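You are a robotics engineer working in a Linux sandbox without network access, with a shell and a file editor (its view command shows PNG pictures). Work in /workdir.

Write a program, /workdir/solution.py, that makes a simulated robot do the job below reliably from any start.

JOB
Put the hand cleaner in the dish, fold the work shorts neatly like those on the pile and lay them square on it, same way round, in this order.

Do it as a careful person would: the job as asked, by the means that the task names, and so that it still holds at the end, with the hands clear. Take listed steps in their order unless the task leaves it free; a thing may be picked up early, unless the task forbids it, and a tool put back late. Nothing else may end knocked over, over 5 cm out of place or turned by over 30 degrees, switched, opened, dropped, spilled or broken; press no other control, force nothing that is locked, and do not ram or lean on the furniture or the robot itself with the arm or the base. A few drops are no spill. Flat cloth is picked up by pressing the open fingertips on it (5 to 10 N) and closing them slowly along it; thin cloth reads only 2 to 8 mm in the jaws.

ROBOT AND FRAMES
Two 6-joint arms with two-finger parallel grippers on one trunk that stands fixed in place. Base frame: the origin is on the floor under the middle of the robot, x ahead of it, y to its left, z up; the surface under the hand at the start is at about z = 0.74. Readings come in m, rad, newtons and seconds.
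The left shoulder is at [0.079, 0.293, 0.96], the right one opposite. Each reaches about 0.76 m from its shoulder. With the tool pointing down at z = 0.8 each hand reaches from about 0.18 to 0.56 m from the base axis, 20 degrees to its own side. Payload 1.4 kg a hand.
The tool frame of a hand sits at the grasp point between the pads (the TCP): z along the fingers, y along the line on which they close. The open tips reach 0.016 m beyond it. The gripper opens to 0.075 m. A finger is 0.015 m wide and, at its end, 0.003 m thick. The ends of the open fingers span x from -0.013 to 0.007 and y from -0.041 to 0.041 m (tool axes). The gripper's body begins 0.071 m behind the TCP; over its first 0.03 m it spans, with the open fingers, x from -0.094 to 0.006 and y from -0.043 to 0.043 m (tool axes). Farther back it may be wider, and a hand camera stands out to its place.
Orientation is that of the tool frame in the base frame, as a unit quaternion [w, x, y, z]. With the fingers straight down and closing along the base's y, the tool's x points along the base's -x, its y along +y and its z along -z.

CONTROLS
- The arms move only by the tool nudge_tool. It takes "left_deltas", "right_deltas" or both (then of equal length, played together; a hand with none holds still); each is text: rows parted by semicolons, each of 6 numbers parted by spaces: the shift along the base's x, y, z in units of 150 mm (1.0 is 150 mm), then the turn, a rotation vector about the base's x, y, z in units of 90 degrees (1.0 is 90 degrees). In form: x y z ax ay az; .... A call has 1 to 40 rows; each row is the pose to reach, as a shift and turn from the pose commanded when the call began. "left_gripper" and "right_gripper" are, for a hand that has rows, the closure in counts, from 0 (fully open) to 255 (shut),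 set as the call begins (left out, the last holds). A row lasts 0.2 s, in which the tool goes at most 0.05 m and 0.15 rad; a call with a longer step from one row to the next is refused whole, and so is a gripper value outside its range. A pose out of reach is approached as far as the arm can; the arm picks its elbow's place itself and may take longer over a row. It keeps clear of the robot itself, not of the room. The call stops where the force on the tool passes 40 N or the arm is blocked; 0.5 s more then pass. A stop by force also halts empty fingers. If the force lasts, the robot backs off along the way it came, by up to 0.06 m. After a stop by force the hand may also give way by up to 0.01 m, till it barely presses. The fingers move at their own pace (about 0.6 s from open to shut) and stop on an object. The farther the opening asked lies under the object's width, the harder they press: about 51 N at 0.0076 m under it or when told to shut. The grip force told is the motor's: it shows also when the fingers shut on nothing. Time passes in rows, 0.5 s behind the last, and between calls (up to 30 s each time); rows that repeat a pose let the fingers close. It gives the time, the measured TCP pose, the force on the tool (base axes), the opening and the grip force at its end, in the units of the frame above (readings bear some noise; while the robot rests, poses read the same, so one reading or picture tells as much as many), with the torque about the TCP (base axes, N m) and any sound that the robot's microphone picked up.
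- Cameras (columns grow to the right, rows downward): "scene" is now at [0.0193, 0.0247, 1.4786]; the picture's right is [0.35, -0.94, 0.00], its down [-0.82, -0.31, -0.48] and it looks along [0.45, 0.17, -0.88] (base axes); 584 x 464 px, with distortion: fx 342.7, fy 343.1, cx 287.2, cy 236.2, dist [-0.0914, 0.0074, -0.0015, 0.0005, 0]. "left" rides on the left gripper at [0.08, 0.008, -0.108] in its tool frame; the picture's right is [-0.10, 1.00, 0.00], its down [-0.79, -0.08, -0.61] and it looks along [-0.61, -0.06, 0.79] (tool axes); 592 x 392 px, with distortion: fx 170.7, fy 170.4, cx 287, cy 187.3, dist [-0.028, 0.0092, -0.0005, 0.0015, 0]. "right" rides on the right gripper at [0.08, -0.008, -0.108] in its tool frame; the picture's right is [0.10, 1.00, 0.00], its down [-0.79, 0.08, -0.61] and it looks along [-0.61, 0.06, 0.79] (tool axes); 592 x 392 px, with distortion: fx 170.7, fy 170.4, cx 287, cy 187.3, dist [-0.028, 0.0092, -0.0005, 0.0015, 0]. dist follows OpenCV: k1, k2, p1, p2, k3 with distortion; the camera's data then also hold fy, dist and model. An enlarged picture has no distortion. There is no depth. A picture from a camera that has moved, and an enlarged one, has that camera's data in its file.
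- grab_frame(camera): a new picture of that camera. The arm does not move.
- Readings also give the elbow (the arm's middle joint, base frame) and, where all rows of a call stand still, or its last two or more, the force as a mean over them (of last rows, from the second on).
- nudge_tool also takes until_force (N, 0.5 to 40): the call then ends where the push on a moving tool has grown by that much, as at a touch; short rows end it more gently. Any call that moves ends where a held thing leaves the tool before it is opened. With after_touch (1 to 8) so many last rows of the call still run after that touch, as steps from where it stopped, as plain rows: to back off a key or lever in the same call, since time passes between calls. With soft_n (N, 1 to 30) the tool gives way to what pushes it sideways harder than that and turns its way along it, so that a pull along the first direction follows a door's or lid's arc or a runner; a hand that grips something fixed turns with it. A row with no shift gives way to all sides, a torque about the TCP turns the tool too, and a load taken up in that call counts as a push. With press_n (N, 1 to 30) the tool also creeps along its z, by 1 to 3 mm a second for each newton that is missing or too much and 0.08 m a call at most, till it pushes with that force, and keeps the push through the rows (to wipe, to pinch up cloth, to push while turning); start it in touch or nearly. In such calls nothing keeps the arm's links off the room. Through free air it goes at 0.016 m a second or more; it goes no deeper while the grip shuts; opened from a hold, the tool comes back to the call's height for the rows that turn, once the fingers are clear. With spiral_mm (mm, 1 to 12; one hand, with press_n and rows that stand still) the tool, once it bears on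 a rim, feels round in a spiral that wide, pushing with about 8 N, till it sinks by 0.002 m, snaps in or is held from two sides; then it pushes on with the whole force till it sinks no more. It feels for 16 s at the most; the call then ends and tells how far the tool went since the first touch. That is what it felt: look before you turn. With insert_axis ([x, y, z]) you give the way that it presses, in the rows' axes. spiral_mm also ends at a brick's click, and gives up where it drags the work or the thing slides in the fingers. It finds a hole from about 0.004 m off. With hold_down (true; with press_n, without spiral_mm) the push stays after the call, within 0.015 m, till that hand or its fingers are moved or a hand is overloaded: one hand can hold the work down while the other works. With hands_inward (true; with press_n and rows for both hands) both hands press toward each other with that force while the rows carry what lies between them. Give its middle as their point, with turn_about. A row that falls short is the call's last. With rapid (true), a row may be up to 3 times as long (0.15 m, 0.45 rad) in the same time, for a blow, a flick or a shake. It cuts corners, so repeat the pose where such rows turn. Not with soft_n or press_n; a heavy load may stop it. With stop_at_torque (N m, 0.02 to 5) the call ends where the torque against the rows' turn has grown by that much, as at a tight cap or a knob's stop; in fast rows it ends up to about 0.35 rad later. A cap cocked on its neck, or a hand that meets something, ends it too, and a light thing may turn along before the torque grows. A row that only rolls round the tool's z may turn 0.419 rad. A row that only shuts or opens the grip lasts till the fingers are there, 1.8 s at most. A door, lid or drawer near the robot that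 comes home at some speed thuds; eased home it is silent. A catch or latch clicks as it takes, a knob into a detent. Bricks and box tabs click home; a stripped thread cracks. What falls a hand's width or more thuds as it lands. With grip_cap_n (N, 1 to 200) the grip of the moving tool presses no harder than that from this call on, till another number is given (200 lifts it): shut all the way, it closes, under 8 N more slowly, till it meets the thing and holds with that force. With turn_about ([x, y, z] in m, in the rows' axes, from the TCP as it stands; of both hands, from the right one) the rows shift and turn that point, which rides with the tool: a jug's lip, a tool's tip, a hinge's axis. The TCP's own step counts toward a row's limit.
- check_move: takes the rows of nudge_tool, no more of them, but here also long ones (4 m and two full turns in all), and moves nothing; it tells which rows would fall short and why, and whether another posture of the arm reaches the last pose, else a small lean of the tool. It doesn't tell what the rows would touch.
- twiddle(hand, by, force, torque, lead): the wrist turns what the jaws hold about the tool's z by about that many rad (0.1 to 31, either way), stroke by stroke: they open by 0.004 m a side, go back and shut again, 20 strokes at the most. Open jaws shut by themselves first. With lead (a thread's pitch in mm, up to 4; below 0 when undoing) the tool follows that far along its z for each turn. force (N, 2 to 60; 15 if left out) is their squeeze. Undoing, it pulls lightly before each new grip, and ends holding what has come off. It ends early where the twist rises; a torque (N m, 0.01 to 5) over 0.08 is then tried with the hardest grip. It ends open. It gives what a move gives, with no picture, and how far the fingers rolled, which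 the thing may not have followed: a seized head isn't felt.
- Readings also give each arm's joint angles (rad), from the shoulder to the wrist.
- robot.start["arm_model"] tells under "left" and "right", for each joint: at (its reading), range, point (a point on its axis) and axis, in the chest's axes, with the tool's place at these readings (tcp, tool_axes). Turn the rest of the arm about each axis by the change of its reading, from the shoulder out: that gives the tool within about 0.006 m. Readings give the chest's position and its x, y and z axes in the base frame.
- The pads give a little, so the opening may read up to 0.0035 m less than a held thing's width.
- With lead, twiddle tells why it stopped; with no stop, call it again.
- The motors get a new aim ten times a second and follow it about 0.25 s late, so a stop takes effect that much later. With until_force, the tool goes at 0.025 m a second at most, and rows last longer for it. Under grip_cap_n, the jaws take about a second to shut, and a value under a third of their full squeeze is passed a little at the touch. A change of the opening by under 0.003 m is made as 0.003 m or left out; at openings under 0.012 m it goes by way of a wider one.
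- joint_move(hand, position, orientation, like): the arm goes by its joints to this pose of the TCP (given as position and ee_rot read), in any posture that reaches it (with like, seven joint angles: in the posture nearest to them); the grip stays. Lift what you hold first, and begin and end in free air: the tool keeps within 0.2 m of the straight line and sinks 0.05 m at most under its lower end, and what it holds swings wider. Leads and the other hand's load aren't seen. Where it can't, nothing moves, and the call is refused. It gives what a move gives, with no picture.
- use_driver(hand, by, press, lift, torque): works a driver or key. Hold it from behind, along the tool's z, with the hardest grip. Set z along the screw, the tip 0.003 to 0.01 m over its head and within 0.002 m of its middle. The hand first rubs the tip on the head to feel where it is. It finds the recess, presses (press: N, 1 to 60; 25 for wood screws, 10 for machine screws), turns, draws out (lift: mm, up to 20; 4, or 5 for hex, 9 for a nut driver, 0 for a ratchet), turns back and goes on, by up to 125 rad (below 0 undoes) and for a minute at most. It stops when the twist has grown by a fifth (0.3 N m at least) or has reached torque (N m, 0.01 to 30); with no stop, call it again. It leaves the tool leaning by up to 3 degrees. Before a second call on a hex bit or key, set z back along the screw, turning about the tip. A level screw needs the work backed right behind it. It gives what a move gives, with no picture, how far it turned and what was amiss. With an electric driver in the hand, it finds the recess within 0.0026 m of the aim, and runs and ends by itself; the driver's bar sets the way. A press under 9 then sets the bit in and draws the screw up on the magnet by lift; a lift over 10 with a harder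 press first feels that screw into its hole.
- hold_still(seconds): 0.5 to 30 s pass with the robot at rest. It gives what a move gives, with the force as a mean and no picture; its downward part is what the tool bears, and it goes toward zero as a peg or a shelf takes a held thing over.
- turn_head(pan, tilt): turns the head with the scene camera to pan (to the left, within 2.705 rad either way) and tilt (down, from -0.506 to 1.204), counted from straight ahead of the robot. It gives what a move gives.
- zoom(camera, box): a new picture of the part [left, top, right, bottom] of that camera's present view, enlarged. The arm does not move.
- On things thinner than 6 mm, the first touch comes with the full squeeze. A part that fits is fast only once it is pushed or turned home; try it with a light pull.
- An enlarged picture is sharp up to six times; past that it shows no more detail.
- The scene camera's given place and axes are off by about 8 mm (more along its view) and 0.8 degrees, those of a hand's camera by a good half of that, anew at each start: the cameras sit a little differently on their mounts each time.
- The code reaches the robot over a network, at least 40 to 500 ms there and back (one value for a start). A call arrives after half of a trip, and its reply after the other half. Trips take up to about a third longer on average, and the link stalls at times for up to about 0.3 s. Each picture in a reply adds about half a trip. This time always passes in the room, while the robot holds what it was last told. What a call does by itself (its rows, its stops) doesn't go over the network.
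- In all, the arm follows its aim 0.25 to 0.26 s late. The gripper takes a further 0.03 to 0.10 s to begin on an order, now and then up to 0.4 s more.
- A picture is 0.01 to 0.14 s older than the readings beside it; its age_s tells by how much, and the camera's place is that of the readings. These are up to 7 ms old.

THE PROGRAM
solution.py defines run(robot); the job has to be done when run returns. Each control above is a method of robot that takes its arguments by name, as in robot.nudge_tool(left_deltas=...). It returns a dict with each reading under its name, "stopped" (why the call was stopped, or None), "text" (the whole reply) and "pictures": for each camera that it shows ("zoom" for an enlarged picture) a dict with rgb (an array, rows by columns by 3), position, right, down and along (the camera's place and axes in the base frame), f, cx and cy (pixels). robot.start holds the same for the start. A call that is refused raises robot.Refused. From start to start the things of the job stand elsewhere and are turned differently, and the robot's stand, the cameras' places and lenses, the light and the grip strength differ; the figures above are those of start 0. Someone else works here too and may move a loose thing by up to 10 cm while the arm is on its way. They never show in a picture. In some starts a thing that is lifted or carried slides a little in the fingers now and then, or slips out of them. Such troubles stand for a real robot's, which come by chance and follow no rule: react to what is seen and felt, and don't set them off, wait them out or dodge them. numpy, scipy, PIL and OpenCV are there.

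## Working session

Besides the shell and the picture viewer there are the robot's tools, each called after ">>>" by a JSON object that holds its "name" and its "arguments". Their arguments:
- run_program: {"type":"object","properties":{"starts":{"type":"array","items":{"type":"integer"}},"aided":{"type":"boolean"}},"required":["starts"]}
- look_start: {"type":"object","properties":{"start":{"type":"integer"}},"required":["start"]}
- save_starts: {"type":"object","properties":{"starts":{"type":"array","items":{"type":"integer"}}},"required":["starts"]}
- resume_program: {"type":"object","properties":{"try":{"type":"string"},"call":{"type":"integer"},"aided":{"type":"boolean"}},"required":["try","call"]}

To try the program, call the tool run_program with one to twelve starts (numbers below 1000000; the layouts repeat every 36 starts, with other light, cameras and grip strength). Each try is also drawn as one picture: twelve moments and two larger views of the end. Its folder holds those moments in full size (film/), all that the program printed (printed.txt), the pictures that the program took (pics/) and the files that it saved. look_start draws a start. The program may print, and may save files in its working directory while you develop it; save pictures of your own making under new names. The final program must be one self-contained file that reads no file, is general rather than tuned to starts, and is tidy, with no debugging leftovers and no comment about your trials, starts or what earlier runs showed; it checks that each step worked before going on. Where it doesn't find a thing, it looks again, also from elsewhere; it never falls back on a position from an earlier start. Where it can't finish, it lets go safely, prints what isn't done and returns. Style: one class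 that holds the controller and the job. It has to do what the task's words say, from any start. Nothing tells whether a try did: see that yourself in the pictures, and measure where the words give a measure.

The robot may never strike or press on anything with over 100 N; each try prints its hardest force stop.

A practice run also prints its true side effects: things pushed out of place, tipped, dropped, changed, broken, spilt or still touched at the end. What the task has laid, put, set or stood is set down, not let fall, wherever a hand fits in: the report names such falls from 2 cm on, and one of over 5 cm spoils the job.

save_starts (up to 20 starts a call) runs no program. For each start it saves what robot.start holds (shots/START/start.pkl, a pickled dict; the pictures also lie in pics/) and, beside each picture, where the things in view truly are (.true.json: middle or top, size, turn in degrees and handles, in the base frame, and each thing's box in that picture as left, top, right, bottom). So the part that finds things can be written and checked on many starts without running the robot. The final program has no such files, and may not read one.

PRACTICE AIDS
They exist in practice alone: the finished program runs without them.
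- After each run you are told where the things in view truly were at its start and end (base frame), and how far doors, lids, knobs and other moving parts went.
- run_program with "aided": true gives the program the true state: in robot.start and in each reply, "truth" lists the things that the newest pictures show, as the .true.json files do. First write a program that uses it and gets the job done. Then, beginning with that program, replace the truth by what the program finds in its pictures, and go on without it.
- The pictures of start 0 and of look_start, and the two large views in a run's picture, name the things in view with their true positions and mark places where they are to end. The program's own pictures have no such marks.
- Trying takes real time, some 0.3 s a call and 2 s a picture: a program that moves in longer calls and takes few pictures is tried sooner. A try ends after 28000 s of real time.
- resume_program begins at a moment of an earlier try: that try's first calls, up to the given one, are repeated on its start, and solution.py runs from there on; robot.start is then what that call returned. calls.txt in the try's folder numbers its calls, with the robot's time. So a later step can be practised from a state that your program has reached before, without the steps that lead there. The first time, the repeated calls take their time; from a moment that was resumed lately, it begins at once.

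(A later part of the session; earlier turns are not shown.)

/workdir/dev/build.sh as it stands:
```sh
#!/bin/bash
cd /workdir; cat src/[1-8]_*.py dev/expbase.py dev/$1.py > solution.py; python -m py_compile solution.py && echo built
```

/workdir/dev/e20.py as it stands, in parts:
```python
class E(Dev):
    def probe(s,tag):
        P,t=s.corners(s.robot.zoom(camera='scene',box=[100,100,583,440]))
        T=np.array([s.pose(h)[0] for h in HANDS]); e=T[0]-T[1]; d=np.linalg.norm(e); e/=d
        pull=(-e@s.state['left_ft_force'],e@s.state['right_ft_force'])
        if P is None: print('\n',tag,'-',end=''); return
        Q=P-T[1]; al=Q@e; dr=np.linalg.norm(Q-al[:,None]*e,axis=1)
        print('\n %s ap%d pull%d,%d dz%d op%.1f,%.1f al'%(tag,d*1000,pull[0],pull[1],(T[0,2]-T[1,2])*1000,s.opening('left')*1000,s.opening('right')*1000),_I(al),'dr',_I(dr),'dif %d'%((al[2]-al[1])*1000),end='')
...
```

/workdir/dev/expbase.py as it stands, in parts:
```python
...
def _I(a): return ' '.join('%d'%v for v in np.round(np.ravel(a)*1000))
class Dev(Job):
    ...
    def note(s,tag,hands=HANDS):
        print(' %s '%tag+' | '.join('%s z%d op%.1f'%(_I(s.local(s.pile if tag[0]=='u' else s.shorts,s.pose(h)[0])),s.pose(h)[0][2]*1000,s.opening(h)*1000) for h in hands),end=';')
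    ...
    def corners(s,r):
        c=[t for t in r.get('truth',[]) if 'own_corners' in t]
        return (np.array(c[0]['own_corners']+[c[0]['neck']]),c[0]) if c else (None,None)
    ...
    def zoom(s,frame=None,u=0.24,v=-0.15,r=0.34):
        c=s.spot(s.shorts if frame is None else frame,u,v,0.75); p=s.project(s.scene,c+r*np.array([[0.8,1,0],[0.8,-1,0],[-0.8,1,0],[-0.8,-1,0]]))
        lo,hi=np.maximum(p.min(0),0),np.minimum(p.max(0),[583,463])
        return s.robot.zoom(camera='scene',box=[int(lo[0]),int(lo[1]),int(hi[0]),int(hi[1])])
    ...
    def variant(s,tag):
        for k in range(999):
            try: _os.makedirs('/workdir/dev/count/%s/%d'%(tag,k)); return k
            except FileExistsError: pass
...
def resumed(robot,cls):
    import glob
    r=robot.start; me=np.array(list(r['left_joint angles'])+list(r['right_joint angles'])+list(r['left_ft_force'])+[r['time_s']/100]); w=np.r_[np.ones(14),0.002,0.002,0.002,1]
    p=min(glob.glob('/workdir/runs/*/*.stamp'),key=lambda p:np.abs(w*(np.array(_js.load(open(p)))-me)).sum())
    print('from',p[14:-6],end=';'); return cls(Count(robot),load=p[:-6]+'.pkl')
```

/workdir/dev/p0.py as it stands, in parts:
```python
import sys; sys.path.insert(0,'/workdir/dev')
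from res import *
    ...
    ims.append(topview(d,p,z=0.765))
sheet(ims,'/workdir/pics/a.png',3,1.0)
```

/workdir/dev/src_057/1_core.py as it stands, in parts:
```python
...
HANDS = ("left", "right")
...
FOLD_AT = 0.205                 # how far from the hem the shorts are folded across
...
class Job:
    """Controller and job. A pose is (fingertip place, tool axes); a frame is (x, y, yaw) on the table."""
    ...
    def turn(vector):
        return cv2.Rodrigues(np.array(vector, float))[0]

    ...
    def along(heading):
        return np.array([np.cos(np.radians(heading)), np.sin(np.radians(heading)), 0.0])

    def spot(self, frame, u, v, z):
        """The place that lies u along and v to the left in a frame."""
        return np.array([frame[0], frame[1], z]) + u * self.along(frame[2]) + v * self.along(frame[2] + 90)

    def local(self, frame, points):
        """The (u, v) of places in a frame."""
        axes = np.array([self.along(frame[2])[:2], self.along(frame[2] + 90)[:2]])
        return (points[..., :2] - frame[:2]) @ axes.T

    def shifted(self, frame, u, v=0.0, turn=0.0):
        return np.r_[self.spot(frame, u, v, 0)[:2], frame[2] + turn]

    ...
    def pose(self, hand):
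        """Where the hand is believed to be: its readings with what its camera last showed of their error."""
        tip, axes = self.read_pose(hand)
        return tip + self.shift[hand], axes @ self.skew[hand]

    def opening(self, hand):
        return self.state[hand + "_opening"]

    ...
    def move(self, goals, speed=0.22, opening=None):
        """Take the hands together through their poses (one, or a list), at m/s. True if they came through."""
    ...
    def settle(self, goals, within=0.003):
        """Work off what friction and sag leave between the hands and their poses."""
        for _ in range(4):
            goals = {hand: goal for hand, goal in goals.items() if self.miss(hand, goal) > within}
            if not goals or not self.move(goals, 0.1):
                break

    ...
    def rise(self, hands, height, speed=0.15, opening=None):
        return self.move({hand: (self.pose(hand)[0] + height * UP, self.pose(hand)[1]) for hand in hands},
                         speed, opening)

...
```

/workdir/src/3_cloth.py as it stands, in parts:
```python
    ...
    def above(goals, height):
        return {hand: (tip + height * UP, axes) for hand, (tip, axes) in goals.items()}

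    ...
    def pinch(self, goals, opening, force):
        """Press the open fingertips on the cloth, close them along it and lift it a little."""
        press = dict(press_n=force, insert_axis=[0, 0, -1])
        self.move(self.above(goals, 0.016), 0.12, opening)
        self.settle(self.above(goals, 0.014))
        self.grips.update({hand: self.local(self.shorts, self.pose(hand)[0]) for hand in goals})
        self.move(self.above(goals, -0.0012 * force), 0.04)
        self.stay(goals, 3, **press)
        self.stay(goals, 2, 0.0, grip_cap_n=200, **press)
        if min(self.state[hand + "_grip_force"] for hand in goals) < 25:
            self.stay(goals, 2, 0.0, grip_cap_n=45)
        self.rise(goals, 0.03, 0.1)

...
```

>>> {"name": "resume_program", "arguments": {"try": "068_start20", "call": 65, "aided": true}}

```text
start 20: the program ran to its end; ended at 163 s after 50 calls; force stops 0; side effects: none; picture: runs/070_start20/film.png
truly, at the start (base frame, m): hand cleaner middle [0.306, -0.284, 0.798], turned -89.0 degrees; dish top [0.612, -0.126, 0.744], turned -100.0 degrees; blue work shorts middle [0.418, 0.24, 0.743], its own corners (two of the hem, then the upper outer ends) [[0.164, 0.544, 0.746], [0.197, -0.089, 0.746], [0.67, 0.054, 0.747], [0.649, 0.447, 0.751]], the middle of its top edge [0.66, 0.252, 0.742], 100% lying open; folded blue shorts middle [0.311, -0.328, 0.764], turned -88.0 degrees; folded blue shorts middle [0.291, -0.331, 0.748], turned -91.0 degrees; dish middle [0.612, -0.126, 0.75], turned -100.0 degrees
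truly, at the end (base frame, m): hand cleaner middle [0.606, -0.126, 0.77], turned -20.0 degrees; dish top [0.612, -0.126, 0.744], turned -100.0 degrees; blue work shorts middle [0.295, -0.315, 0.782], its own corners (two of the hem, then the upper outer ends) [[0.318, -0.501, 0.765], [0.338, -0.501, 0.774], [0.459, -0.382, 0.776], [0.449, -0.371, 0.797]], the middle of its top edge [0.462, -0.189, 0.78], 32% lying open
from 068_start20/held; whole 216 grips 206 -42 / 205 -257 crease 0
 s1 ap215 pull0,0 dz16 op7.8,8.9 al -52 -58 69 74 262 dr 160 160 243 236 236 dif 126
 s3 ap218 pull2,2 dz2 op7.3,8.3 al -51 -64 41 37 219 dr 159 155 237 219 249 dif 104
 s5 ap194 pull3,7 dz7 op7.3,8.3 al -76 -93 12 9 174 dr 160 154 236 216 249 dif 104
 s7 ap203 pull-4,4 dz6 op7.2,8.1 al -75 -89 12 6 177 dr 152 146 229 207 248 dif 101
 s9 ap194 pull12,3 dz-3 op7.2,8.1 al -69 -90 15 9 197 dr 160 155 222 213 230 dif 104
 s10 ap190 pull10,1 dz3 op7.0,7.9 al -85 -94 5 -2 185 dr 131 127 206 198 229 dif 98
 s11 ap189 pull-2,3 dz2 op7.0,7.8 al -81 -90 8 8 195 dr 101 113 221 218 243 dif 98 !35 lB; !36 lB;
 sq ap187 pull3,0 dz2 op6.7,7.6 al -95 -95 22 27 214 dr 109 126 247 237 252 dif 116 RESULT hems 140 -331 / 160 -332 waists 275 -206 / 285 -217 neck 295 -24 top 0.821 m 180
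```

>>> {"name": "resume_program", "arguments": {"try": "068_start17", "call": 67, "aided": true}}

```text
start 17: the program ran to its end; ended at 147 s after 48 calls; force stops 0; side effects: none; picture: runs/071_start17/film.png
truly, at the start (base frame, m): hand cleaner middle [0.374, -0.354, 0.798], turned -91.0 degrees; dish top [0.623, -0.23, 0.744], turned -93.0 degrees; blue work shorts middle [0.468, 0.14, 0.743], its own corners (two of the hem, then the upper outer ends) [[0.214, 0.444, 0.746], [0.247, -0.189, 0.746], [0.72, -0.046, 0.747], [0.699, 0.347, 0.751]], the middle of its top edge [0.71, 0.152, 0.742], 100% lying open; folded blue shorts middle [0.378, -0.398, 0.764], turned -90.0 degrees; folded blue shorts middle [0.358, -0.4, 0.748], turned -92.0 degrees
truly, at the end (base frame, m): hand cleaner middle [0.621, -0.229, 0.77], turned -49.0 degrees; dish top [0.623, -0.23, 0.744], turned -93.0 degrees; blue work shorts middle [0.359, -0.37, 0.781], its own corners (two of the hem, then the upper outer ends) [[0.428, -0.542, 0.774], [0.468, -0.518, 0.771], [0.514, -0.424, 0.777], [0.504, -0.421, 0.793]], the middle of its top edge [0.502, -0.233, 0.789], 32% lying open; folded blue shorts middle [0.377, -0.398, 0.764], turned -90.0 degrees; folded blue shorts middle [0.358, -0.4, 0.748], turned -92.0 degrees
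from 068_start17/held; whole 219 grips 205 -38 / 204 -257 crease 2
 s1 ap217 pull2,0 dz3 op7.8,6.2 al -72 -65 56 60 248 dr 179 196 218 216 210 dif 121
 s3 ap220 pull0,2 dz-2 op7.6,6.2 al -36 -33 55 54 238 dr 190 210 244 230 233 dif 87
 s5 ap211 pull12,9 dz3 op7.6,6.0 al -42 -41 40 46 197 dr 182 203 240 220 227 dif 81
 s7 ap208 pull-3,5 dz0 op7.4,5.9 al -46 -42 42 47 192 dr 183 203 241 219 223 dif 84
 s9 ap213 pull1,-2 dz-8 op7.3,5.9 al -42 -35 50 45 237 dr 181 202 216 214 210 dif 84
 s10 ap217 pull13,0 dz0 op7.1,5.7 al -57 -35 43 39 230 dr 127 163 195 196 201 dif 78
 s11 ap218 pull1,5 dz13 op7.1,5.7 al -53 -35 47 54 239 dr 119 160 213 210 211 dif 81
 sq ap218 pull9,6 dz1 op7.1,5.7 al -53 -29 67 71 256 dr 148 187 231 221 211 dif 96 !37 lB; RESULT hems 189 -302 / 229 -278 waists 265 -181 / 275 -184 neck 263 7 top 0.8 m 220
```

```bash
cd /workdir/runs; for d in $(ls -d 05* 06* | sort); do f=$d/printed.txt; grep -q RESULT $f && grep -q "pinch [0-9.]* [0-9]" $f && echo "$d $(grep -o 'HALF hem [-0-9 ]*' $f | tail -1) $(grep -o 'pinch [0-9.]* [0-9.]*' $f | tr '\n' ' ') $(grep -o 'RESULT.*' $f | tail -1)"; done
```

```text
053_start10 HALF hem 5 29  pinch 10.2 6.4  RESULT hems 136 -298 / 169 -327 waists 267 -178 / 275 -212 neck 272 -13 top 0.811
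053_start20 HALF hem -1 6  pinch 7.8 7.9  RESULT hems 131 -321 / 159 -344 waists 275 -235 / 286 -243 neck 307 -53 top 0.823
053_start26 HALF hem 10 67  pinch 9.0 8.1  RESULT hems 133 -270 / 163 -320 waists 265 -194 / 274 -205 neck 279 -10 top 0.818
053_start28 HALF hem 11 93  pinch 10.1 6.6  RESULT hems 149 -271 / 195 -320 waists 260 -184 / 279 -210 neck 279 -12 top 0.81
053_start29 HALF hem -1 1  pinch 9.0 8.3  RESULT hems 145 -317 / 171 -321 waists 256 -199 / 275 -206 neck 279 -14 top 0.816
053_start4 HALF hem 13 91  pinch 8.3 6.3  RESULT hems 149 -272 / 185 -324 waists 277 -171 / 282 -211 neck 273 -13 top 0.814
057_start17 HALF hem 5 -3  pinch 8.3 8.7  RESULT hems 201 -296 / 229 -282 waists 270 -174 / 277 -185 neck 260 11 top 0.812
057_start20 HALF hem -1 17  pinch 9.5 8.1  RESULT hems 120 -324 / 149 -326 waists 261 -194 / 275 -209 neck 283 -14 top 0.825
057_start21 HALF hem 0 3  pinch 8.1 7.6  RESULT hems 196 -288 / 210 -288 waists 271 -191 / 274 -194 neck 272 0 top 0.809
057_start34 HALF hem 5 5  pinch 7.5 9.0  RESULT hems 173 -318 / 204 -313 waists 275 -182 / 277 -204 neck 269 -6 top 0.821
057_start35 HALF hem 16 -6  pinch 8.8 7.5  RESULT hems 153 -302 / 178 -322 waists 269 -179 / 272 -190 neck 271 6 top 0.806
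062_start12 HALF hem 8 19  pinch 10.1 6.1  RESULT hems 197 -289 / 211 -306 waists 264 -172 / 282 -203 neck 270 -4 top 0.8
062_start17 HALF hem 39 73  pinch 6.9 8.5  RESULT hems 185 -303 / 228 -275 waists 266 -189 / 274 -175 neck 261 3 top 0.8
062_start20 HALF hem 0 14  pinch 10.0 7.5  RESULT hems 142 -319 / 164 -328 waists 267 -178 / 287 -195 neck 280 2 top 0.821
062_start21 HALF hem 8 -5  pinch 8.7 7.3  RESULT hems 198 -287 / 235 -269 waists 273 -180 / 281 -181 neck 270 8 top 0.803
062_start24 HALF hem 4 1  pinch 8.8 9.2  RESULT hems 164 -313 / 180 -336 waists 273 -184 / 288 -174 neck 265 9 top 0.803
062_start26 HALF hem 38 82  pinch 7.3 7.6  RESULT hems 127 -273 / 207 -309 waists 272 -176 / 275 -193 neck 272 5 top 0.804
062_start3 HALF hem -28 74  pinch 5.9 3.4  RESULT hems 167 -266 / 196 -327 waists 214 -239 / 267 -249 neck 268 -66 top 0.81
062_start5 HALF hem 0 4  pinch 8.4 9.6  RESULT hems 191 -310 / 201 -318 waists 268 -192 / 285 -191 neck 274 -2 top 0.801
068_start17 HALF hem 13 -2  pinch 8.0 6.3  RESULT hems 184 -301 / 232 -277 waists 267 -183 / 277 -184 neck 266 6 top 0.8 m 220
068_start20 HALF hem 0 7  pinch 7.9 9.0  RESULT hems 145 -330 / 164 -331 waists 274 -206 / 285 -217 neck 296 -25 top 0.819 m 182
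068_start21 HALF hem -9 30  pinch 7.8 8.7  RESULT hems 201 -274 / 215 -289 waists 258 -194 / 273 -196 neck 270 -4 top 0.802 m 214
068_start24 HALF hem 18 -4  pinch 7.8 8.2  RESULT hems 143 -312 / 192 -315 waists 271 -186 / 277 -192 neck 267 0 top 0.801 m 200
068_start3 HALF hem 2 2  pinch 7.7 6.7  RESULT hems 209 -279 / 245 -277 waists 270 -197 / 280 -191 neck 270 -5 top 0.803 m 225
068_start35 HALF hem 12 12  pinch 8.8 8.8  RESULT hems 179 -286 / 209 -306 waists 262 -175 / 271 -187 neck 267 10 top 0.802 m 212
```

```bash
cd /workdir/dev; cat > p1.py <<'E'
import sys,glob; sys.path.insert(0,'/workdir/dev')
import cv2,numpy as np
ims=[]
for d in sys.argv[1].split(','):
    ps=sorted(glob.glob('/workdir/runs/%s*/pics/*zoom.png'%d))
    for k in eval(sys.argv[2]):
        im=cv2.imread(ps[k]); im=cv2.resize(im,(440,int(440*im.shape[0]/im.shape[1])),interpolation=cv2.INTER_AREA); im=(255*(im/255.)**0.7).astype(np.uint8)
        c=np.zeros((320,440,3),np.uint8); c[:min(320,im.shape[0])]=im[:320]; cv2.putText(c,'%s %d'%(d,k),(4,14),0,0.5,(0,0,255),1); ims.append(c)
n=len(eval(sys.argv[2])); cv2.imwrite('/workdir/pics/a.png',np.vstack([np.hstack(ims[i:i+n]) for i in range(0,len(ims),n)]))
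E
python p1.py 069,070,071 "[0,1,6]"
```

```text
(no output)
```

View /workdir/pics/a.png

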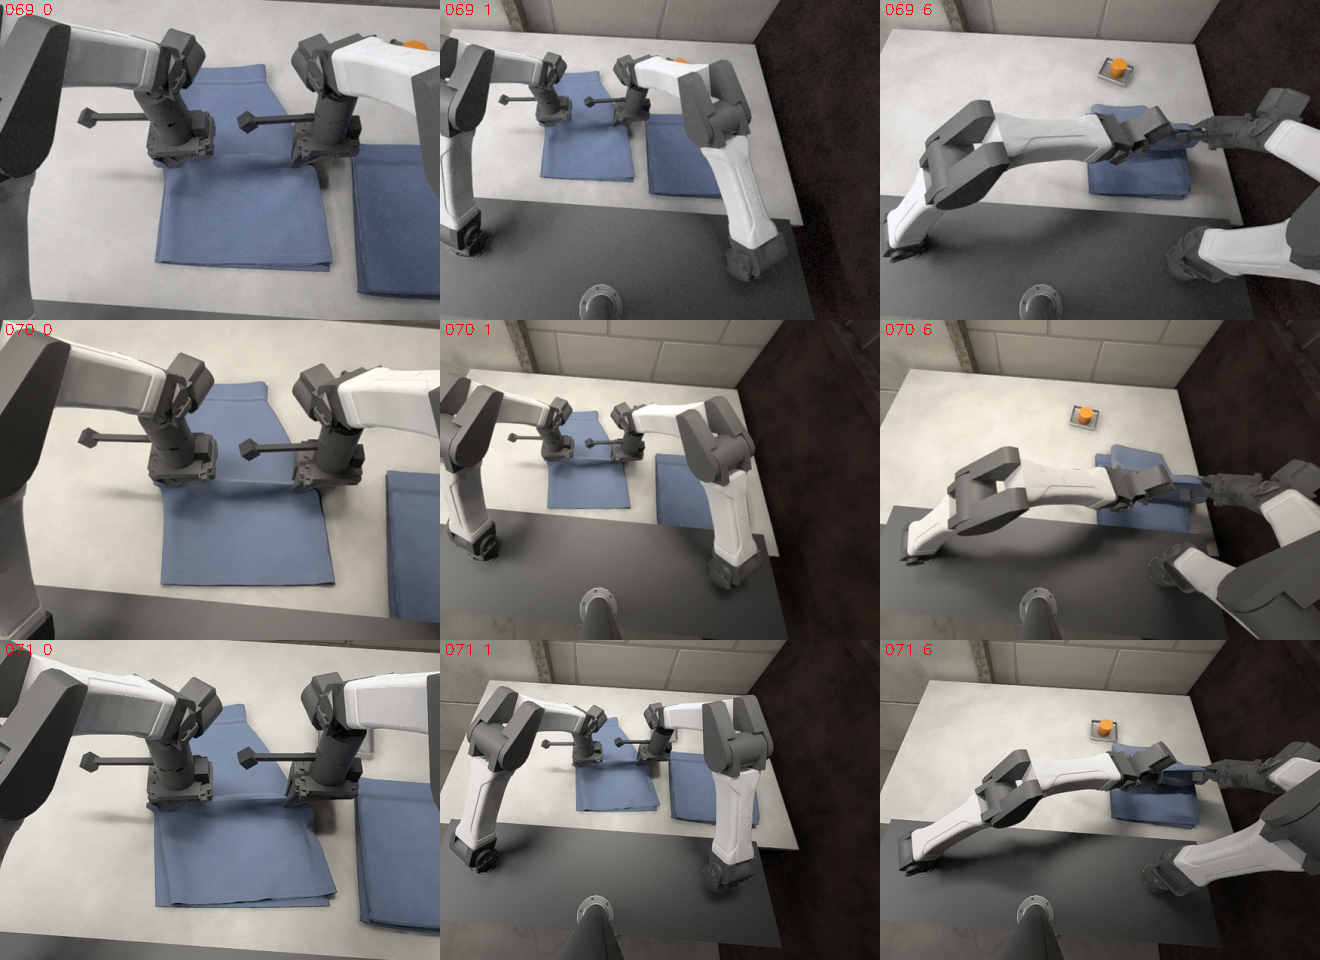

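```bash
cd /workdir/dev; cat > e21.py <<'E'

VARIANTS=[dict(rp=25,slack=None),dict(rp=0,slack=0.018),dict(rp=-20,slack=None)]
TAG='e21a'
class E(Dev):
    def probe(s,tag):
        P,t=s.corners(s.robot.zoom(camera='scene',box=[100,100,583,440]))
        T=np.array([s.pose(h)[0] for h in HANDS]); e=T[0]-T[1]; d=np.linalg.norm(e); e/=d
        if P is None: print('\n',tag,'-',end=''); return
        Q=P-T[1]; al=Q@e; dr=np.linalg.norm(Q-al[:,None]*e,axis=1); pit=[np.degrees(np.arcsin(-s.pose(h)[1][:,2]@e)) for h in HANDS]
        print('\n %s ap%d pit%d,%d dr'%(tag,d*1000,pit[0],pit[1]),_I(dr),'dif %d,%d'%((al[2]-al[0])*1000,(al[2]-al[1])*1000),end='')
    def span(s,frame,z,lean,pitches):
        s.nspan+=1
        if s.nspan in (3,7,11): s.probe('s%d'%s.nspan)
        pitches=(pitches[0],pitches[1]+s.V['rp'])
        g=Job.span(s,frame,z,lean,pitches)
        if s.V['slack'] is not None:
            apart=s.grips["left"][1]-s.grips["right"][1]-s.V['slack']
            g['right']=(s.spot(frame,0,s.grips['left'][1]-apart,z),g['right'][1])
        return g
    def take_fold(s):
        s.nspan=0; return True
    def find_waistband(s): return Job.find_waistband(s)
    def square_up(s,*a):
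        Job.square_up(s,*a); s.probe('sq')
    def stack_shorts(s):
        s.V=VARIANTS[s.variant(TAG+str(s.layout))%len(VARIANTS)]; print(s.V,end='')
        Dev.stack_shorts(s)
def run(robot):
    resumed(robot,E).stack_shorts()
E
./build.sh e21
```

```text
built
```

>>> {"name": "resume_program", "arguments": {"try": "068_start3", "call": 71, "aided": true}}

```text
start 3: the program ran to its end; ended at 178 s after 40 calls; force stops 0; side effects: none; picture: runs/072_start3/film.png
truly, at the start (base frame, m): hand cleaner middle [0.367, -0.229, 0.798], turned -87.0 degrees; dish top [0.697, -0.221, 0.744], turned -113.0 degrees; blue work shorts middle [0.468, 0.24, 0.743], its own corners (two of the hem, then the upper outer ends) [[0.214, 0.544, 0.746], [0.247, -0.089, 0.746], [0.72, 0.054, 0.747], [0.699, 0.447, 0.751]], the middle of its top edge [0.71, 0.252, 0.742], 100% lying open; folded blue shorts middle [0.373, -0.272, 0.764], turned -86.0 degrees; folded blue shorts middle [0.355, -0.273, 0.748], turned -88.0 degrees
truly, at the end (base frame, m): hand cleaner middle [0.696, -0.224, 0.77], turned -69.0 degrees; dish top [0.697, -0.221, 0.744], turned -113.0 degrees; blue work shorts middle [0.357, -0.253, 0.782], its own corners (two of the hem, then the upper outer ends) [[0.436, -0.404, 0.773], [0.473, -0.394, 0.774], [0.517, -0.297, 0.774], [0.501, -0.307, 0.789]], the middle of its top edge [0.49, -0.115, 0.794], 30% lying open; folded blue shorts middle [0.373, -0.272, 0.764], turned -86.0 degrees
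from 068_start3/held;{'rp': 25, 'slack': None}
 s3 ap219 pit8,14 dr 197 208 239 218 236 dif 78,89
 s7 ap218 pit22,25 dr 200 209 233 208 231 dif 49,80
 s11 ap222 pit22,33 dr 105 157 220 220 228 dif 74,76
 sq ap222 pit21,34 dr 143 181 238 220 234 dif 94,89 RESULT hems 193 -294 / 230 -287 waists 264 -202 / 281 -193 neck 267 -10 top 0.803 m 217
```

>>> {"name": "resume_program", "arguments": {"try": "068_start3", "call": 71, "aided": true}}

```text
start 3: the program ran to its end; ended at 176 s after 40 calls; force stops 0; side effects: none; picture: runs/073_start3/film.png
truly, at the start (base frame, m): hand cleaner middle [0.367, -0.229, 0.798], turned -87.0 degrees; dish top [0.697, -0.221, 0.744], turned -113.0 degrees; blue work shorts middle [0.468, 0.24, 0.743], its own corners (two of the hem, then the upper outer ends) [[0.214, 0.544, 0.746], [0.247, -0.089, 0.746], [0.72, 0.054, 0.747], [0.699, 0.447, 0.751]], the middle of its top edge [0.71, 0.252, 0.742], 100% lying open; folded blue shorts middle [0.373, -0.272, 0.764], turned -86.0 degrees; folded blue shorts middle [0.355, -0.273, 0.748], turned -88.0 degrees
truly, at the end (base frame, m): hand cleaner middle [0.696, -0.224, 0.77], turned -69.0 degrees; dish top [0.697, -0.221, 0.744], turned -113.0 degrees; blue work shorts middle [0.353, -0.242, 0.781], its own corners (two of the hem, then the upper outer ends) [[0.415, -0.369, 0.773], [0.474, -0.379, 0.772], [0.512, -0.284, 0.774], [0.498, -0.296, 0.791]], the middle of its top edge [0.484, -0.104, 0.795], 30% lying open; folded blue shorts middle [0.373, -0.272, 0.764], turned -86.0 degrees
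from 068_start3/held;{'rp': 0, 'slack': 0.018}
 s3 ap205 pit7,-2 dr 186 214 245 225 235 dif 102,90
 s7 ap200 pit22,0 dr 199 210 242 220 231 dif 60,85
 s11 ap201 pit20,7 dr 107 164 218 228 229 dif 70,78
 sq ap200 pit22,8 dr 139 196 244 229 234 dif 73,88 RESULT hems 174 -258 / 232 -272 waists 262 -191 / 277 -180 neck 261 2 top 0.802 m 220
```

>>> {"name": "resume_program", "arguments": {"try": "068_start17", "call": 67, "aided": true}}

```text
start 17: the program ran to its end; ended at 150 s after 40 calls; force stops 0; side effects: none; picture: runs/074_start17/film.png
truly, at the start (base frame, m): hand cleaner middle [0.374, -0.354, 0.798], turned -91.0 degrees; dish top [0.623, -0.23, 0.744], turned -93.0 degrees; blue work shorts middle [0.468, 0.14, 0.743], its own corners (two of the hem, then the upper outer ends) [[0.214, 0.444, 0.746], [0.247, -0.189, 0.746], [0.72, -0.046, 0.747], [0.699, 0.347, 0.751]], the middle of its top edge [0.71, 0.152, 0.742], 100% lying open; folded blue shorts middle [0.378, -0.398, 0.764], turned -90.0 degrees; folded blue shorts middle [0.358, -0.4, 0.748], turned -92.0 degrees
truly, at the end (base frame, m): hand cleaner middle [0.621, -0.229, 0.77], turned -49.0 degrees; dish top [0.623, -0.23, 0.744], turned -93.0 degrees; blue work shorts middle [0.364, -0.372, 0.781], its own corners (two of the hem, then the upper outer ends) [[0.421, -0.548, 0.774], [0.475, -0.52, 0.77], [0.521, -0.426, 0.776], [0.509, -0.428, 0.793]], the middle of its top edge [0.51, -0.238, 0.791], 32% lying open; folded blue shorts middle [0.377, -0.398, 0.764], turned -90.0 degrees; folded blue shorts middle [0.358, -0.4, 0.748], turned -92.0 degrees
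from 068_start17/held;{'rp': 25, 'slack': None}
 s3 ap221 pit4,15 dr 189 211 244 230 231 dif 97,91
 s7 ap210 pit42,26 dr 185 205 243 220 223 dif 91,82
 s11 ap218 pit41,37 dr 87 158 211 210 209 dif 102,79
 sq ap220 pit36,30 dr 129 182 229 221 212 dif 124,96 RESULT hems 182 -308 / 236 -280 waists 270 -188 / 282 -186 neck 271 2 top 0.805 m 219
```

>>> {"name": "resume_program", "arguments": {"try": "068_start17", "call": 67, "aided": true}}

```text
start 17: the program ran to its end; ended at 148 s after 36 calls; force stops 0; side effects: none; picture: runs/075_start17/film.png
truly, at the start (base frame, m): hand cleaner middle [0.374, -0.354, 0.798], turned -91.0 degrees; dish top [0.623, -0.23, 0.744], turned -93.0 degrees; blue work shorts middle [0.468, 0.14, 0.743], its own corners (two of the hem, then the upper outer ends) [[0.214, 0.444, 0.746], [0.247, -0.189, 0.746], [0.72, -0.046, 0.747], [0.699, 0.347, 0.751]], the middle of its top edge [0.71, 0.152, 0.742], 100% lying open; folded blue shorts middle [0.378, -0.398, 0.764], turned -90.0 degrees; folded blue shorts middle [0.358, -0.4, 0.748], turned -92.0 degrees
truly, at the end (base frame, m): hand cleaner middle [0.621, -0.229, 0.77], turned -49.0 degrees; dish top [0.623, -0.23, 0.744], turned -93.0 degrees; blue work shorts middle [0.368, -0.365, 0.781], its own corners (two of the hem, then the upper outer ends) [[0.428, -0.531, 0.773], [0.477, -0.512, 0.769], [0.525, -0.419, 0.775], [0.515, -0.415, 0.793]], the middle of its top edge [0.509, -0.227, 0.789], 32% lying open; folded blue shorts middle [0.378, -0.398, 0.764], turned -90.0 degrees; folded blue shorts middle [0.358, -0.4, 0.748], turned -92.0 degrees
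from 068_start17/held;{'rp': 0, 'slack': 0.018}
 s3 ap201 pit7,0 dr 189 209 246 232 230 dif 82,94
 s7 ap197 pit42,0 dr 184 203 241 221 224 dif 78,87
 s11 ap203 pit40,12 dr 100 155 208 210 215 dif 88,79
 sq ap201 pit36,9 dr 136 185 232 223 209 dif 115,96 !25 lB; RESULT hems 189 -291 / 238 -272 waists 276 -175 / 286 -179 neck 270 13 top 0.802 m 218
```

```bash
cd /workdir/dev; cat > e22.py <<'E'

class E(Dev):
    def shot(s):
        for h in HANDS: s.robot.zoom(camera=h,box=[187,80,387,230])
    def stay(s,hands,rows,opening=None,**k):
        Dev.stay(s,hands,rows,opening,**k)
        if 'press_n' in k: s.shot()
def run(robot):
    s=resumed(robot,E); s.take_fold(); s.shot()
    s.note('held')
    start = s.shifted(s.shorts, np.mean([grip[0] for grip in s.grips.values()]))
    for z,lean in ((0.88,10),(1.05,45)): s.move(s.span(start,z,lean,(8,0)),0.12)
    s.shot()
E
./build.sh e22
```

```text
built
```

>>> {"name": "resume_program", "arguments": {"try": "068_start17", "call": 56, "aided": true}}

```text
start 17: the program ran to its end; ended at 108 s after 21 calls; force stops 0; side effects: work shorts is still touched; picture: runs/076_start17/film.png
truly, at the start (base frame, m): hand cleaner middle [0.374, -0.354, 0.798], turned -91.0 degrees; dish top [0.623, -0.23, 0.744], turned -93.0 degrees; blue work shorts middle [0.468, 0.14, 0.743], its own corners (two of the hem, then the upper outer ends) [[0.214, 0.444, 0.746], [0.247, -0.189, 0.746], [0.72, -0.046, 0.747], [0.699, 0.347, 0.751]], the middle of its top edge [0.71, 0.152, 0.742], 100% lying open; folded blue shorts middle [0.378, -0.398, 0.764], turned -90.0 degrees; folded blue shorts middle [0.358, -0.4, 0.748], turned -92.0 degrees
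truly, at the end (base frame, m): hand cleaner middle [0.621, -0.229, 0.77], turned -49.0 degrees; blue work shorts middle [0.431, -0.004, 0.946], its own corners (two of the hem, then the upper outer ends) [[0.389, -0.145, 0.87], [0.452, -0.152, 0.834], [0.425, -0.054, 0.796], [0.469, -0.05, 0.809]], the middle of its top edge [0.452, 0.13, 0.816], 9% lying open; dish middle [0.623, -0.23, 0.75], turned -93.0 degrees; folded blue shorts middle [0.378, -0.398, 0.764], turned -90.0 degrees; folded blue shorts middle [0.358, -0.4, 0.748], turned -92.0 degrees
from 068_start17/half;
 touch 205,-0.0 | 206,-0.2; press 205,-0.0 | 207,0.1; shut 218,3.1 | 218,2.0; pinch 7.8 6.4; drawn 26 6 / 20 8 / -27 11 / -27 10 / -35 9; [held 15] held 205 -37 z763 op7.7 | 204 -254 z760 op6.4;
```

>>> {"name": "resume_program", "arguments": {"try": "068_start20", "call": 56, "aided": true}}

```text
start 20: the program ran to its end; ended at 116 s after 19 calls; force stops 0; side effects: work shorts is still touched; picture: runs/077_start20/film.png
truly, at the start (base frame, m): hand cleaner middle [0.306, -0.284, 0.798], turned -89.0 degrees; dish top [0.612, -0.126, 0.744], turned -100.0 degrees; blue work shorts middle [0.418, 0.24, 0.743], its own corners (two of the hem, then the upper outer ends) [[0.164, 0.544, 0.746], [0.197, -0.089, 0.746], [0.67, 0.054, 0.747], [0.649, 0.447, 0.751]], the middle of its top edge [0.66, 0.252, 0.742], 100% lying open; folded blue shorts middle [0.311, -0.328, 0.764], turned -88.0 degrees; folded blue shorts middle [0.291, -0.331, 0.748], turned -91.0 degrees; dish middle [0.612, -0.126, 0.75], turned -100.0 degrees
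truly, at the end (base frame, m): hand cleaner middle [0.606, -0.126, 0.77], turned -20.0 degrees; blue work shorts middle [0.385, 0.086, 0.957], its own corners (two of the hem, then the upper outer ends) [[0.363, -0.079, 0.893], [0.409, -0.084, 0.892], [0.4, 0.012, 0.813], [0.424, 0.011, 0.833]], the middle of its top edge [0.438, 0.189, 0.806], 10% lying open; dish middle [0.612, -0.126, 0.75], turned -100.0 degrees; folded blue shorts middle [0.311, -0.328, 0.764], turned -88.0 degrees; folded blue shorts middle [0.291, -0.331, 0.748], turned -91.0 degrees
from 068_start20/half;
 touch 205,0.3 | 206,-0.7; press 205,0.4 | 209,-0.5; shut 217,2.6 | 216,0.9; pinch 7.9 9.2; drawn 35 2 / 35 6 / -37 10 / -40 8 / -44 9; [held 13] held 201 -39 z777 op6.7 | 201 -253 z759 op9.2;
```

>>> {"name": "resume_program", "arguments": {"try": "068_start3", "call": 59, "aided": true}}

```text
start 3: the program ran to its end; ended at 130 s after 20 calls; force stops 0; side effects: work shorts is still touched; picture: runs/078_start3/film.png
truly, at the start (base frame, m): hand cleaner middle [0.367, -0.229, 0.798], turned -87.0 degrees; dish top [0.697, -0.221, 0.744], turned -113.0 degrees; blue work shorts middle [0.468, 0.24, 0.743], its own corners (two of the hem, then the upper outer ends) [[0.214, 0.544, 0.746], [0.247, -0.089, 0.746], [0.72, 0.054, 0.747], [0.699, 0.447, 0.751]], the middle of its top edge [0.71, 0.252, 0.742], 100% lying open; folded blue shorts middle [0.373, -0.272, 0.764], turned -86.0 degrees; folded blue shorts middle [0.355, -0.273, 0.748], turned -88.0 degrees
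truly, at the end (base frame, m): hand cleaner middle [0.696, -0.224, 0.77], turned -69.0 degrees; dish top [0.697, -0.221, 0.744], turned -113.0 degrees; blue work shorts middle [0.437, 0.104, 0.95], its own corners (two of the hem, then the upper outer ends) [[0.426, -0.064, 0.867], [0.465, -0.054, 0.85], [0.437, 0.042, 0.806], [0.466, 0.047, 0.818]], the middle of its top edge [0.461, 0.225, 0.814], 8% lying open; folded blue shorts middle [0.373, -0.272, 0.764], turned -86.0 degrees; folded blue shorts middle [0.355, -0.273, 0.748], turned -88.0 degrees
from 068_start3/half;
 touch 204,0.1 | 205,-0.4; press 204,0.2 | 207,0.1; shut 218,2.7 | 219,2.1; pinch 7.8 7.4; drawn 39 0 / 35 2 / -31 15 / -31 14 / -43 16; [held 14] held 201 -34 z769 op7.7 | 206 -251 z757 op7.2;
```

```bash
cd /workdir/dev; python p1.py 076,077,078 "[1,3,6]"; cp ../pics/a.png ../pics/b.png; python p1.py 076,077,078 "[0,2,8]"
```

```text
(no output)
```

View /workdir/pics/b.png

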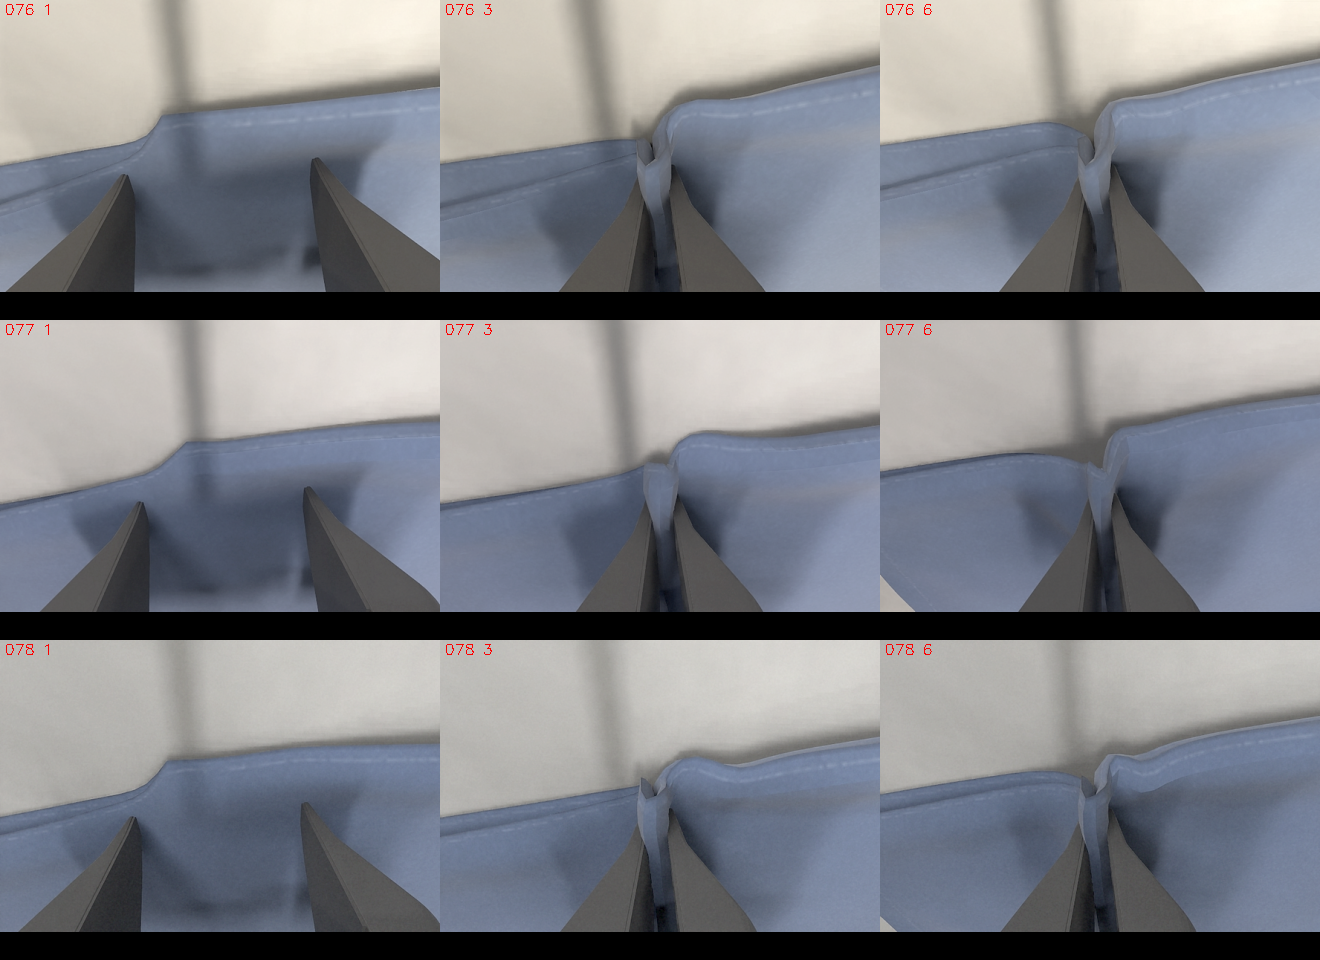

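```bash
cd /workdir/dev; python p1.py 076,077,078 "[2,4,7]"; ls ../runs/076_start17/pics
```

```text
070_zoom.json
070_zoom.png
073_scene.json
073_scene.png
080_zoom.json
080_zoom.png
081_zoom.json
081_zoom.png
083_zoom.json
083_zoom.png
084_zoom.json
084_zoom.png
088_zoom.json
088_zoom.png
089_zoom.json
089_zoom.png
090_zoom.json
090_zoom.png
093_zoom.json
093_zoom.png
094_zoom.json
094_zoom.png
```

View /workdir/pics/a.png

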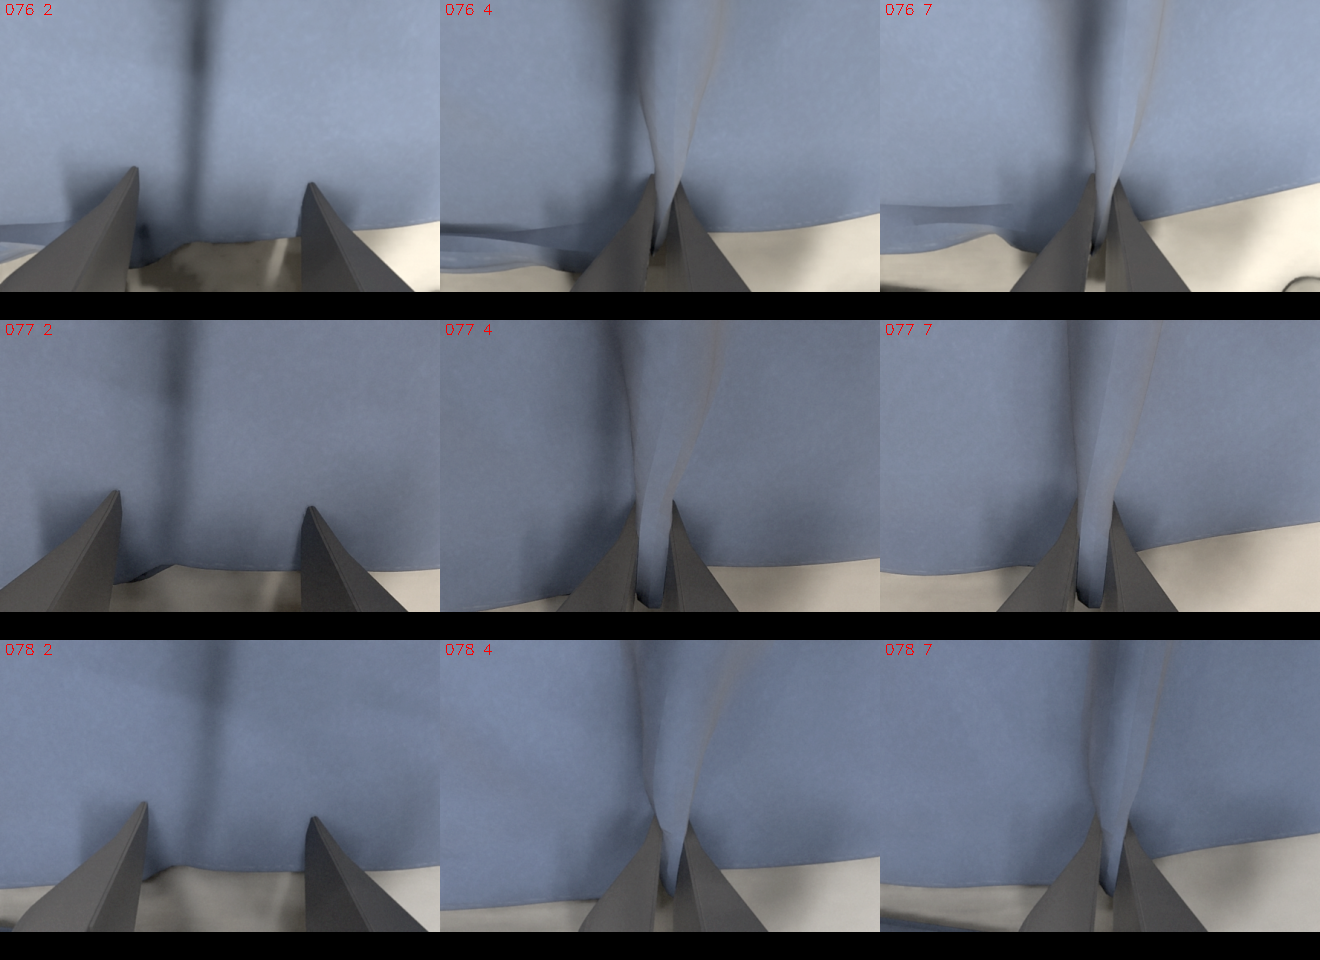

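```bash
cd /workdir/dev; cat > e23.py <<'E'

VARIANTS=[0.216,0.224]
TAG='e23a'
class E(Dev):
    def span(s,*a):
        s.nspan+=1
        if s.nspan==3:
            P,t=s.corners(s.robot.zoom(camera='scene',box=[100,100,583,440]))
            if P is not None:
                T=np.array([s.pose(h)[0] for h in HANDS]); e=T[0]-T[1]; d=np.linalg.norm(e); e/=d; Q=P-T[1]; al=Q@e
                print('\n HANG dr',_I(np.linalg.norm(Q-al[:,None]*e,axis=1)),'dif %d,%d'%((al[2]-al[0])*1000,(al[2]-al[1])*1000),end=';')
        return Job.span(s,*a)
    def save(s,name): pass
def run(robot):
    global FOLD_AT
    s=resumed(robot,E); FOLD_AT=VARIANTS[s.variant(TAG+str(s.layout))%len(VARIANTS)]; print(FOLD_AT,end='')
    s.stack_shorts()
E
./build.sh e23
```

```text
built
```

>>> {"name": "resume_program", "arguments": {"try": "068_start17", "call": 56, "aided": true}}

```text
start 17: the program ran to its end; ended at 147 s after 54 calls; force stops 0; side effects: none; picture: runs/079_start17/film.png
truly, at the start (base frame, m): hand cleaner middle [0.374, -0.354, 0.798], turned -91.0 degrees; dish top [0.623, -0.23, 0.744], turned -93.0 degrees; blue work shorts middle [0.468, 0.14, 0.743], its own corners (two of the hem, then the upper outer ends) [[0.214, 0.444, 0.746], [0.247, -0.189, 0.746], [0.72, -0.046, 0.747], [0.699, 0.347, 0.751]], the middle of its top edge [0.71, 0.152, 0.742], 100% lying open; folded blue shorts middle [0.378, -0.398, 0.764], turned -90.0 degrees; folded blue shorts middle [0.358, -0.4, 0.748], turned -92.0 degrees
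truly, at the end (base frame, m): hand cleaner middle [0.621, -0.229, 0.77], turned -49.0 degrees; dish top [0.623, -0.23, 0.744], turned -93.0 degrees; blue work shorts middle [0.357, -0.364, 0.782], its own corners (two of the hem, then the upper outer ends) [[0.433, -0.528, 0.773], [0.484, -0.498, 0.772], [0.508, -0.423, 0.775], [0.495, -0.415, 0.794]], the middle of its top edge [0.495, -0.232, 0.794], 31% lying open; folded blue shorts middle [0.377, -0.398, 0.764], turned -90.0 degrees; folded blue shorts middle [0.358, -0.4, 0.748], turned -92.0 degrees
from 068_start17/half;0.216
 touch 215,0.0 | 217,-0.1; press 215,0.0 | 218,0.0; shut 223,1.6 | 226,1.3; pinch 7.4 6.7; drawn 35 0 / 29 10 / -26 3 / -26 3 / -27 1;
 HANG dr 191 221 239 226 228 dif 77,75; band 298 -3 at 60 -42 59 -255; band 278 1 at 36 -35 29 -248; band 272 1 at 30 -35 24 -249; !41 lB; RESULT hems 194 -288 / 245 -258 waists 256 -175 / 269 -183 neck 256 8 top 0.807 m 230
```

>>> {"name": "resume_program", "arguments": {"try": "068_start20", "call": 56, "aided": true}}

```text
start 20: the program ran to its end; ended at 159 s after 51 calls; force stops 0; side effects: none; picture: runs/080_start20/film.png
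truly, at the start (base frame, m): hand cleaner middle [0.306, -0.284, 0.798], turned -89.0 degrees; dish top [0.612, -0.126, 0.744], turned -100.0 degrees; blue work shorts middle [0.418, 0.24, 0.743], its own corners (two of the hem, then the upper outer ends) [[0.164, 0.544, 0.746], [0.197, -0.089, 0.746], [0.67, 0.054, 0.747], [0.649, 0.447, 0.751]], the middle of its top edge [0.66, 0.252, 0.742], 100% lying open; folded blue shorts middle [0.311, -0.328, 0.764], turned -88.0 degrees; folded blue shorts middle [0.291, -0.331, 0.748], turned -91.0 degrees; dish middle [0.612, -0.126, 0.75], turned -100.0 degrees
truly, at the end (base frame, m): hand cleaner middle [0.606, -0.126, 0.77], turned -20.0 degrees; dish top [0.612, -0.126, 0.744], turned -100.0 degrees; blue work shorts middle [0.294, -0.306, 0.782], its own corners (two of the hem, then the upper outer ends) [[0.34, -0.486, 0.773], [0.373, -0.479, 0.769], [0.445, -0.37, 0.777], [0.433, -0.358, 0.798]], the middle of its top edge [0.445, -0.175, 0.78], 31% lying open
from 068_start20/half;0.216
 touch 217,0.3 | 217,-0.6; press 217,0.4 | 218,-0.3; shut 228,2.8 | 230,1.8; pinch 7.0 8.7; drawn 34 10 / 34 12 / -38 4 / -39 3 / -40 4;
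 HANG dr 178 173 224 208 236 dif 79,100; band 293 -28 at 61 -45 58 -233; !38 lB; !39 lB; RESULT hems 162 -317 / 196 -311 waists 260 -192 / 271 -205 neck 278 -10 top 0.817 m 205
```

>>> {"name": "resume_program", "arguments": {"try": "068_start3", "call": 59, "aided": true}}

```text
start 3: the program ran to its end; ended at 172 s after 45 calls; force stops 0; side effects: none; picture: runs/081_start3/film.png
truly, at the start (base frame, m): hand cleaner middle [0.367, -0.229, 0.798], turned -87.0 degrees; dish top [0.697, -0.221, 0.744], turned -113.0 degrees; blue work shorts middle [0.468, 0.24, 0.743], its own corners (two of the hem, then the upper outer ends) [[0.214, 0.544, 0.746], [0.247, -0.089, 0.746], [0.72, 0.054, 0.747], [0.699, 0.447, 0.751]], the middle of its top edge [0.71, 0.252, 0.742], 100% lying open; folded blue shorts middle [0.373, -0.272, 0.764], turned -86.0 degrees; folded blue shorts middle [0.355, -0.273, 0.748], turned -88.0 degrees
truly, at the end (base frame, m): hand cleaner middle [0.696, -0.224, 0.77], turned -69.0 degrees; dish top [0.697, -0.221, 0.744], turned -113.0 degrees; blue work shorts middle [0.374, -0.258, 0.781], its own corners (two of the hem, then the upper outer ends) [[0.454, -0.403, 0.743], [0.484, -0.405, 0.743], [0.513, -0.302, 0.772], [0.508, -0.31, 0.79]], the middle of its top edge [0.495, -0.118, 0.788], 30% lying open; folded blue shorts middle [0.373, -0.272, 0.764], turned -86.0 degrees
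from 068_start3/half;0.216
 touch 217,-0.3 | 217,0.1; press 217,-0.2 | 219,0.5; shut 229,2.4 | 228,2.1; pinch 8.2 6.6; drawn 30 4 / 26 7 / -32 6 / -34 4 / -38 5;
 HANG dr 200 213 236 220 222 dif 86,111; band 285 -12 at 62 -42 60 -267; band 275 -13 at 49 -40 46 -265; RESULT hems 211 -294 / 240 -298 waists 271 -205 / 277 -198 neck 271 -13 top 0.803 m 224
```

```bash
cd /workdir/dev; cat > e24.py <<'E'

VARIANTS=[dict(f=22),dict(slow=1),dict(lean=-3),dict(lean=3)]
TAG='e24a'
class E(Dev):
    def pinch(self, goals, opening, force):
        V=self.V; force=V.get('f',force)
        goals={h:(t,self.turn(-np.radians(V.get('lean',0))*self.along(self.shorts[2]+90))@a) for h,(t,a) in goals.items()}
        press = dict(press_n=force, insert_axis=[0, 0, -1])
        self.move(self.above(goals, 0.016), 0.12, opening)
        self.settle(self.above(goals, 0.014))
        self.grips.update({hand: self.local(self.shorts, self.pose(hand)[0]) for hand in goals})
        self.move(self.above(goals, -0.0012 * force), 0.04)
        self.stay(goals, 3, **press)
        print(' z',_I([self.pose(h)[0][2] for h in goals]),'F',' '.join('%d'%self.state[h+'_ft_force'][2] for h in goals),end='')
        if V.get('slow'):
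            for o in (0.06,0.045,0.03,0.015): Job.stay(self,goals, 1, o, **press)
        self.stay(goals, 2, 0.0, grip_cap_n=200, **press)
        if min(self.state[hand + "_grip_force"] for hand in goals) < 25:
            self.stay(goals, 2, 0.0, grip_cap_n=45)
        self.rise(goals, 0.03, 0.1)
        print(' pinch',' '.join('%.1f'%(self.opening(h)*1000) for h in goals),end=';')
    def save(s,name): pass
def run(robot):
    s=resumed(robot,E); s.V=VARIANTS[s.variant(TAG+str(s.layout))%len(VARIANTS)]; print(s.V,end='')
    s.take_fold(); s.robot.zoom(camera='right',box=[187,100,387,250])
    start = s.shifted(s.shorts, np.mean([grip[0] for grip in s.grips.values()]))
    for z,lean in ((0.88,10),(1.05,45)): s.move(s.span(start,z,lean,(8,0)),0.12)
    P,t=s.corners(s.robot.zoom(camera='scene',box=[100,100,583,440])); z=P[:,2]*1000
    print(' HANG m %d/%d sum %d/%d neck %d'%((485+z[3]-z[0])/2,(485+z[2]-z[1])/2,2090-z[3]-z[0],2090-z[2]-z[1],1045-z[4]))
E
./build.sh e24
```

```text
built
```

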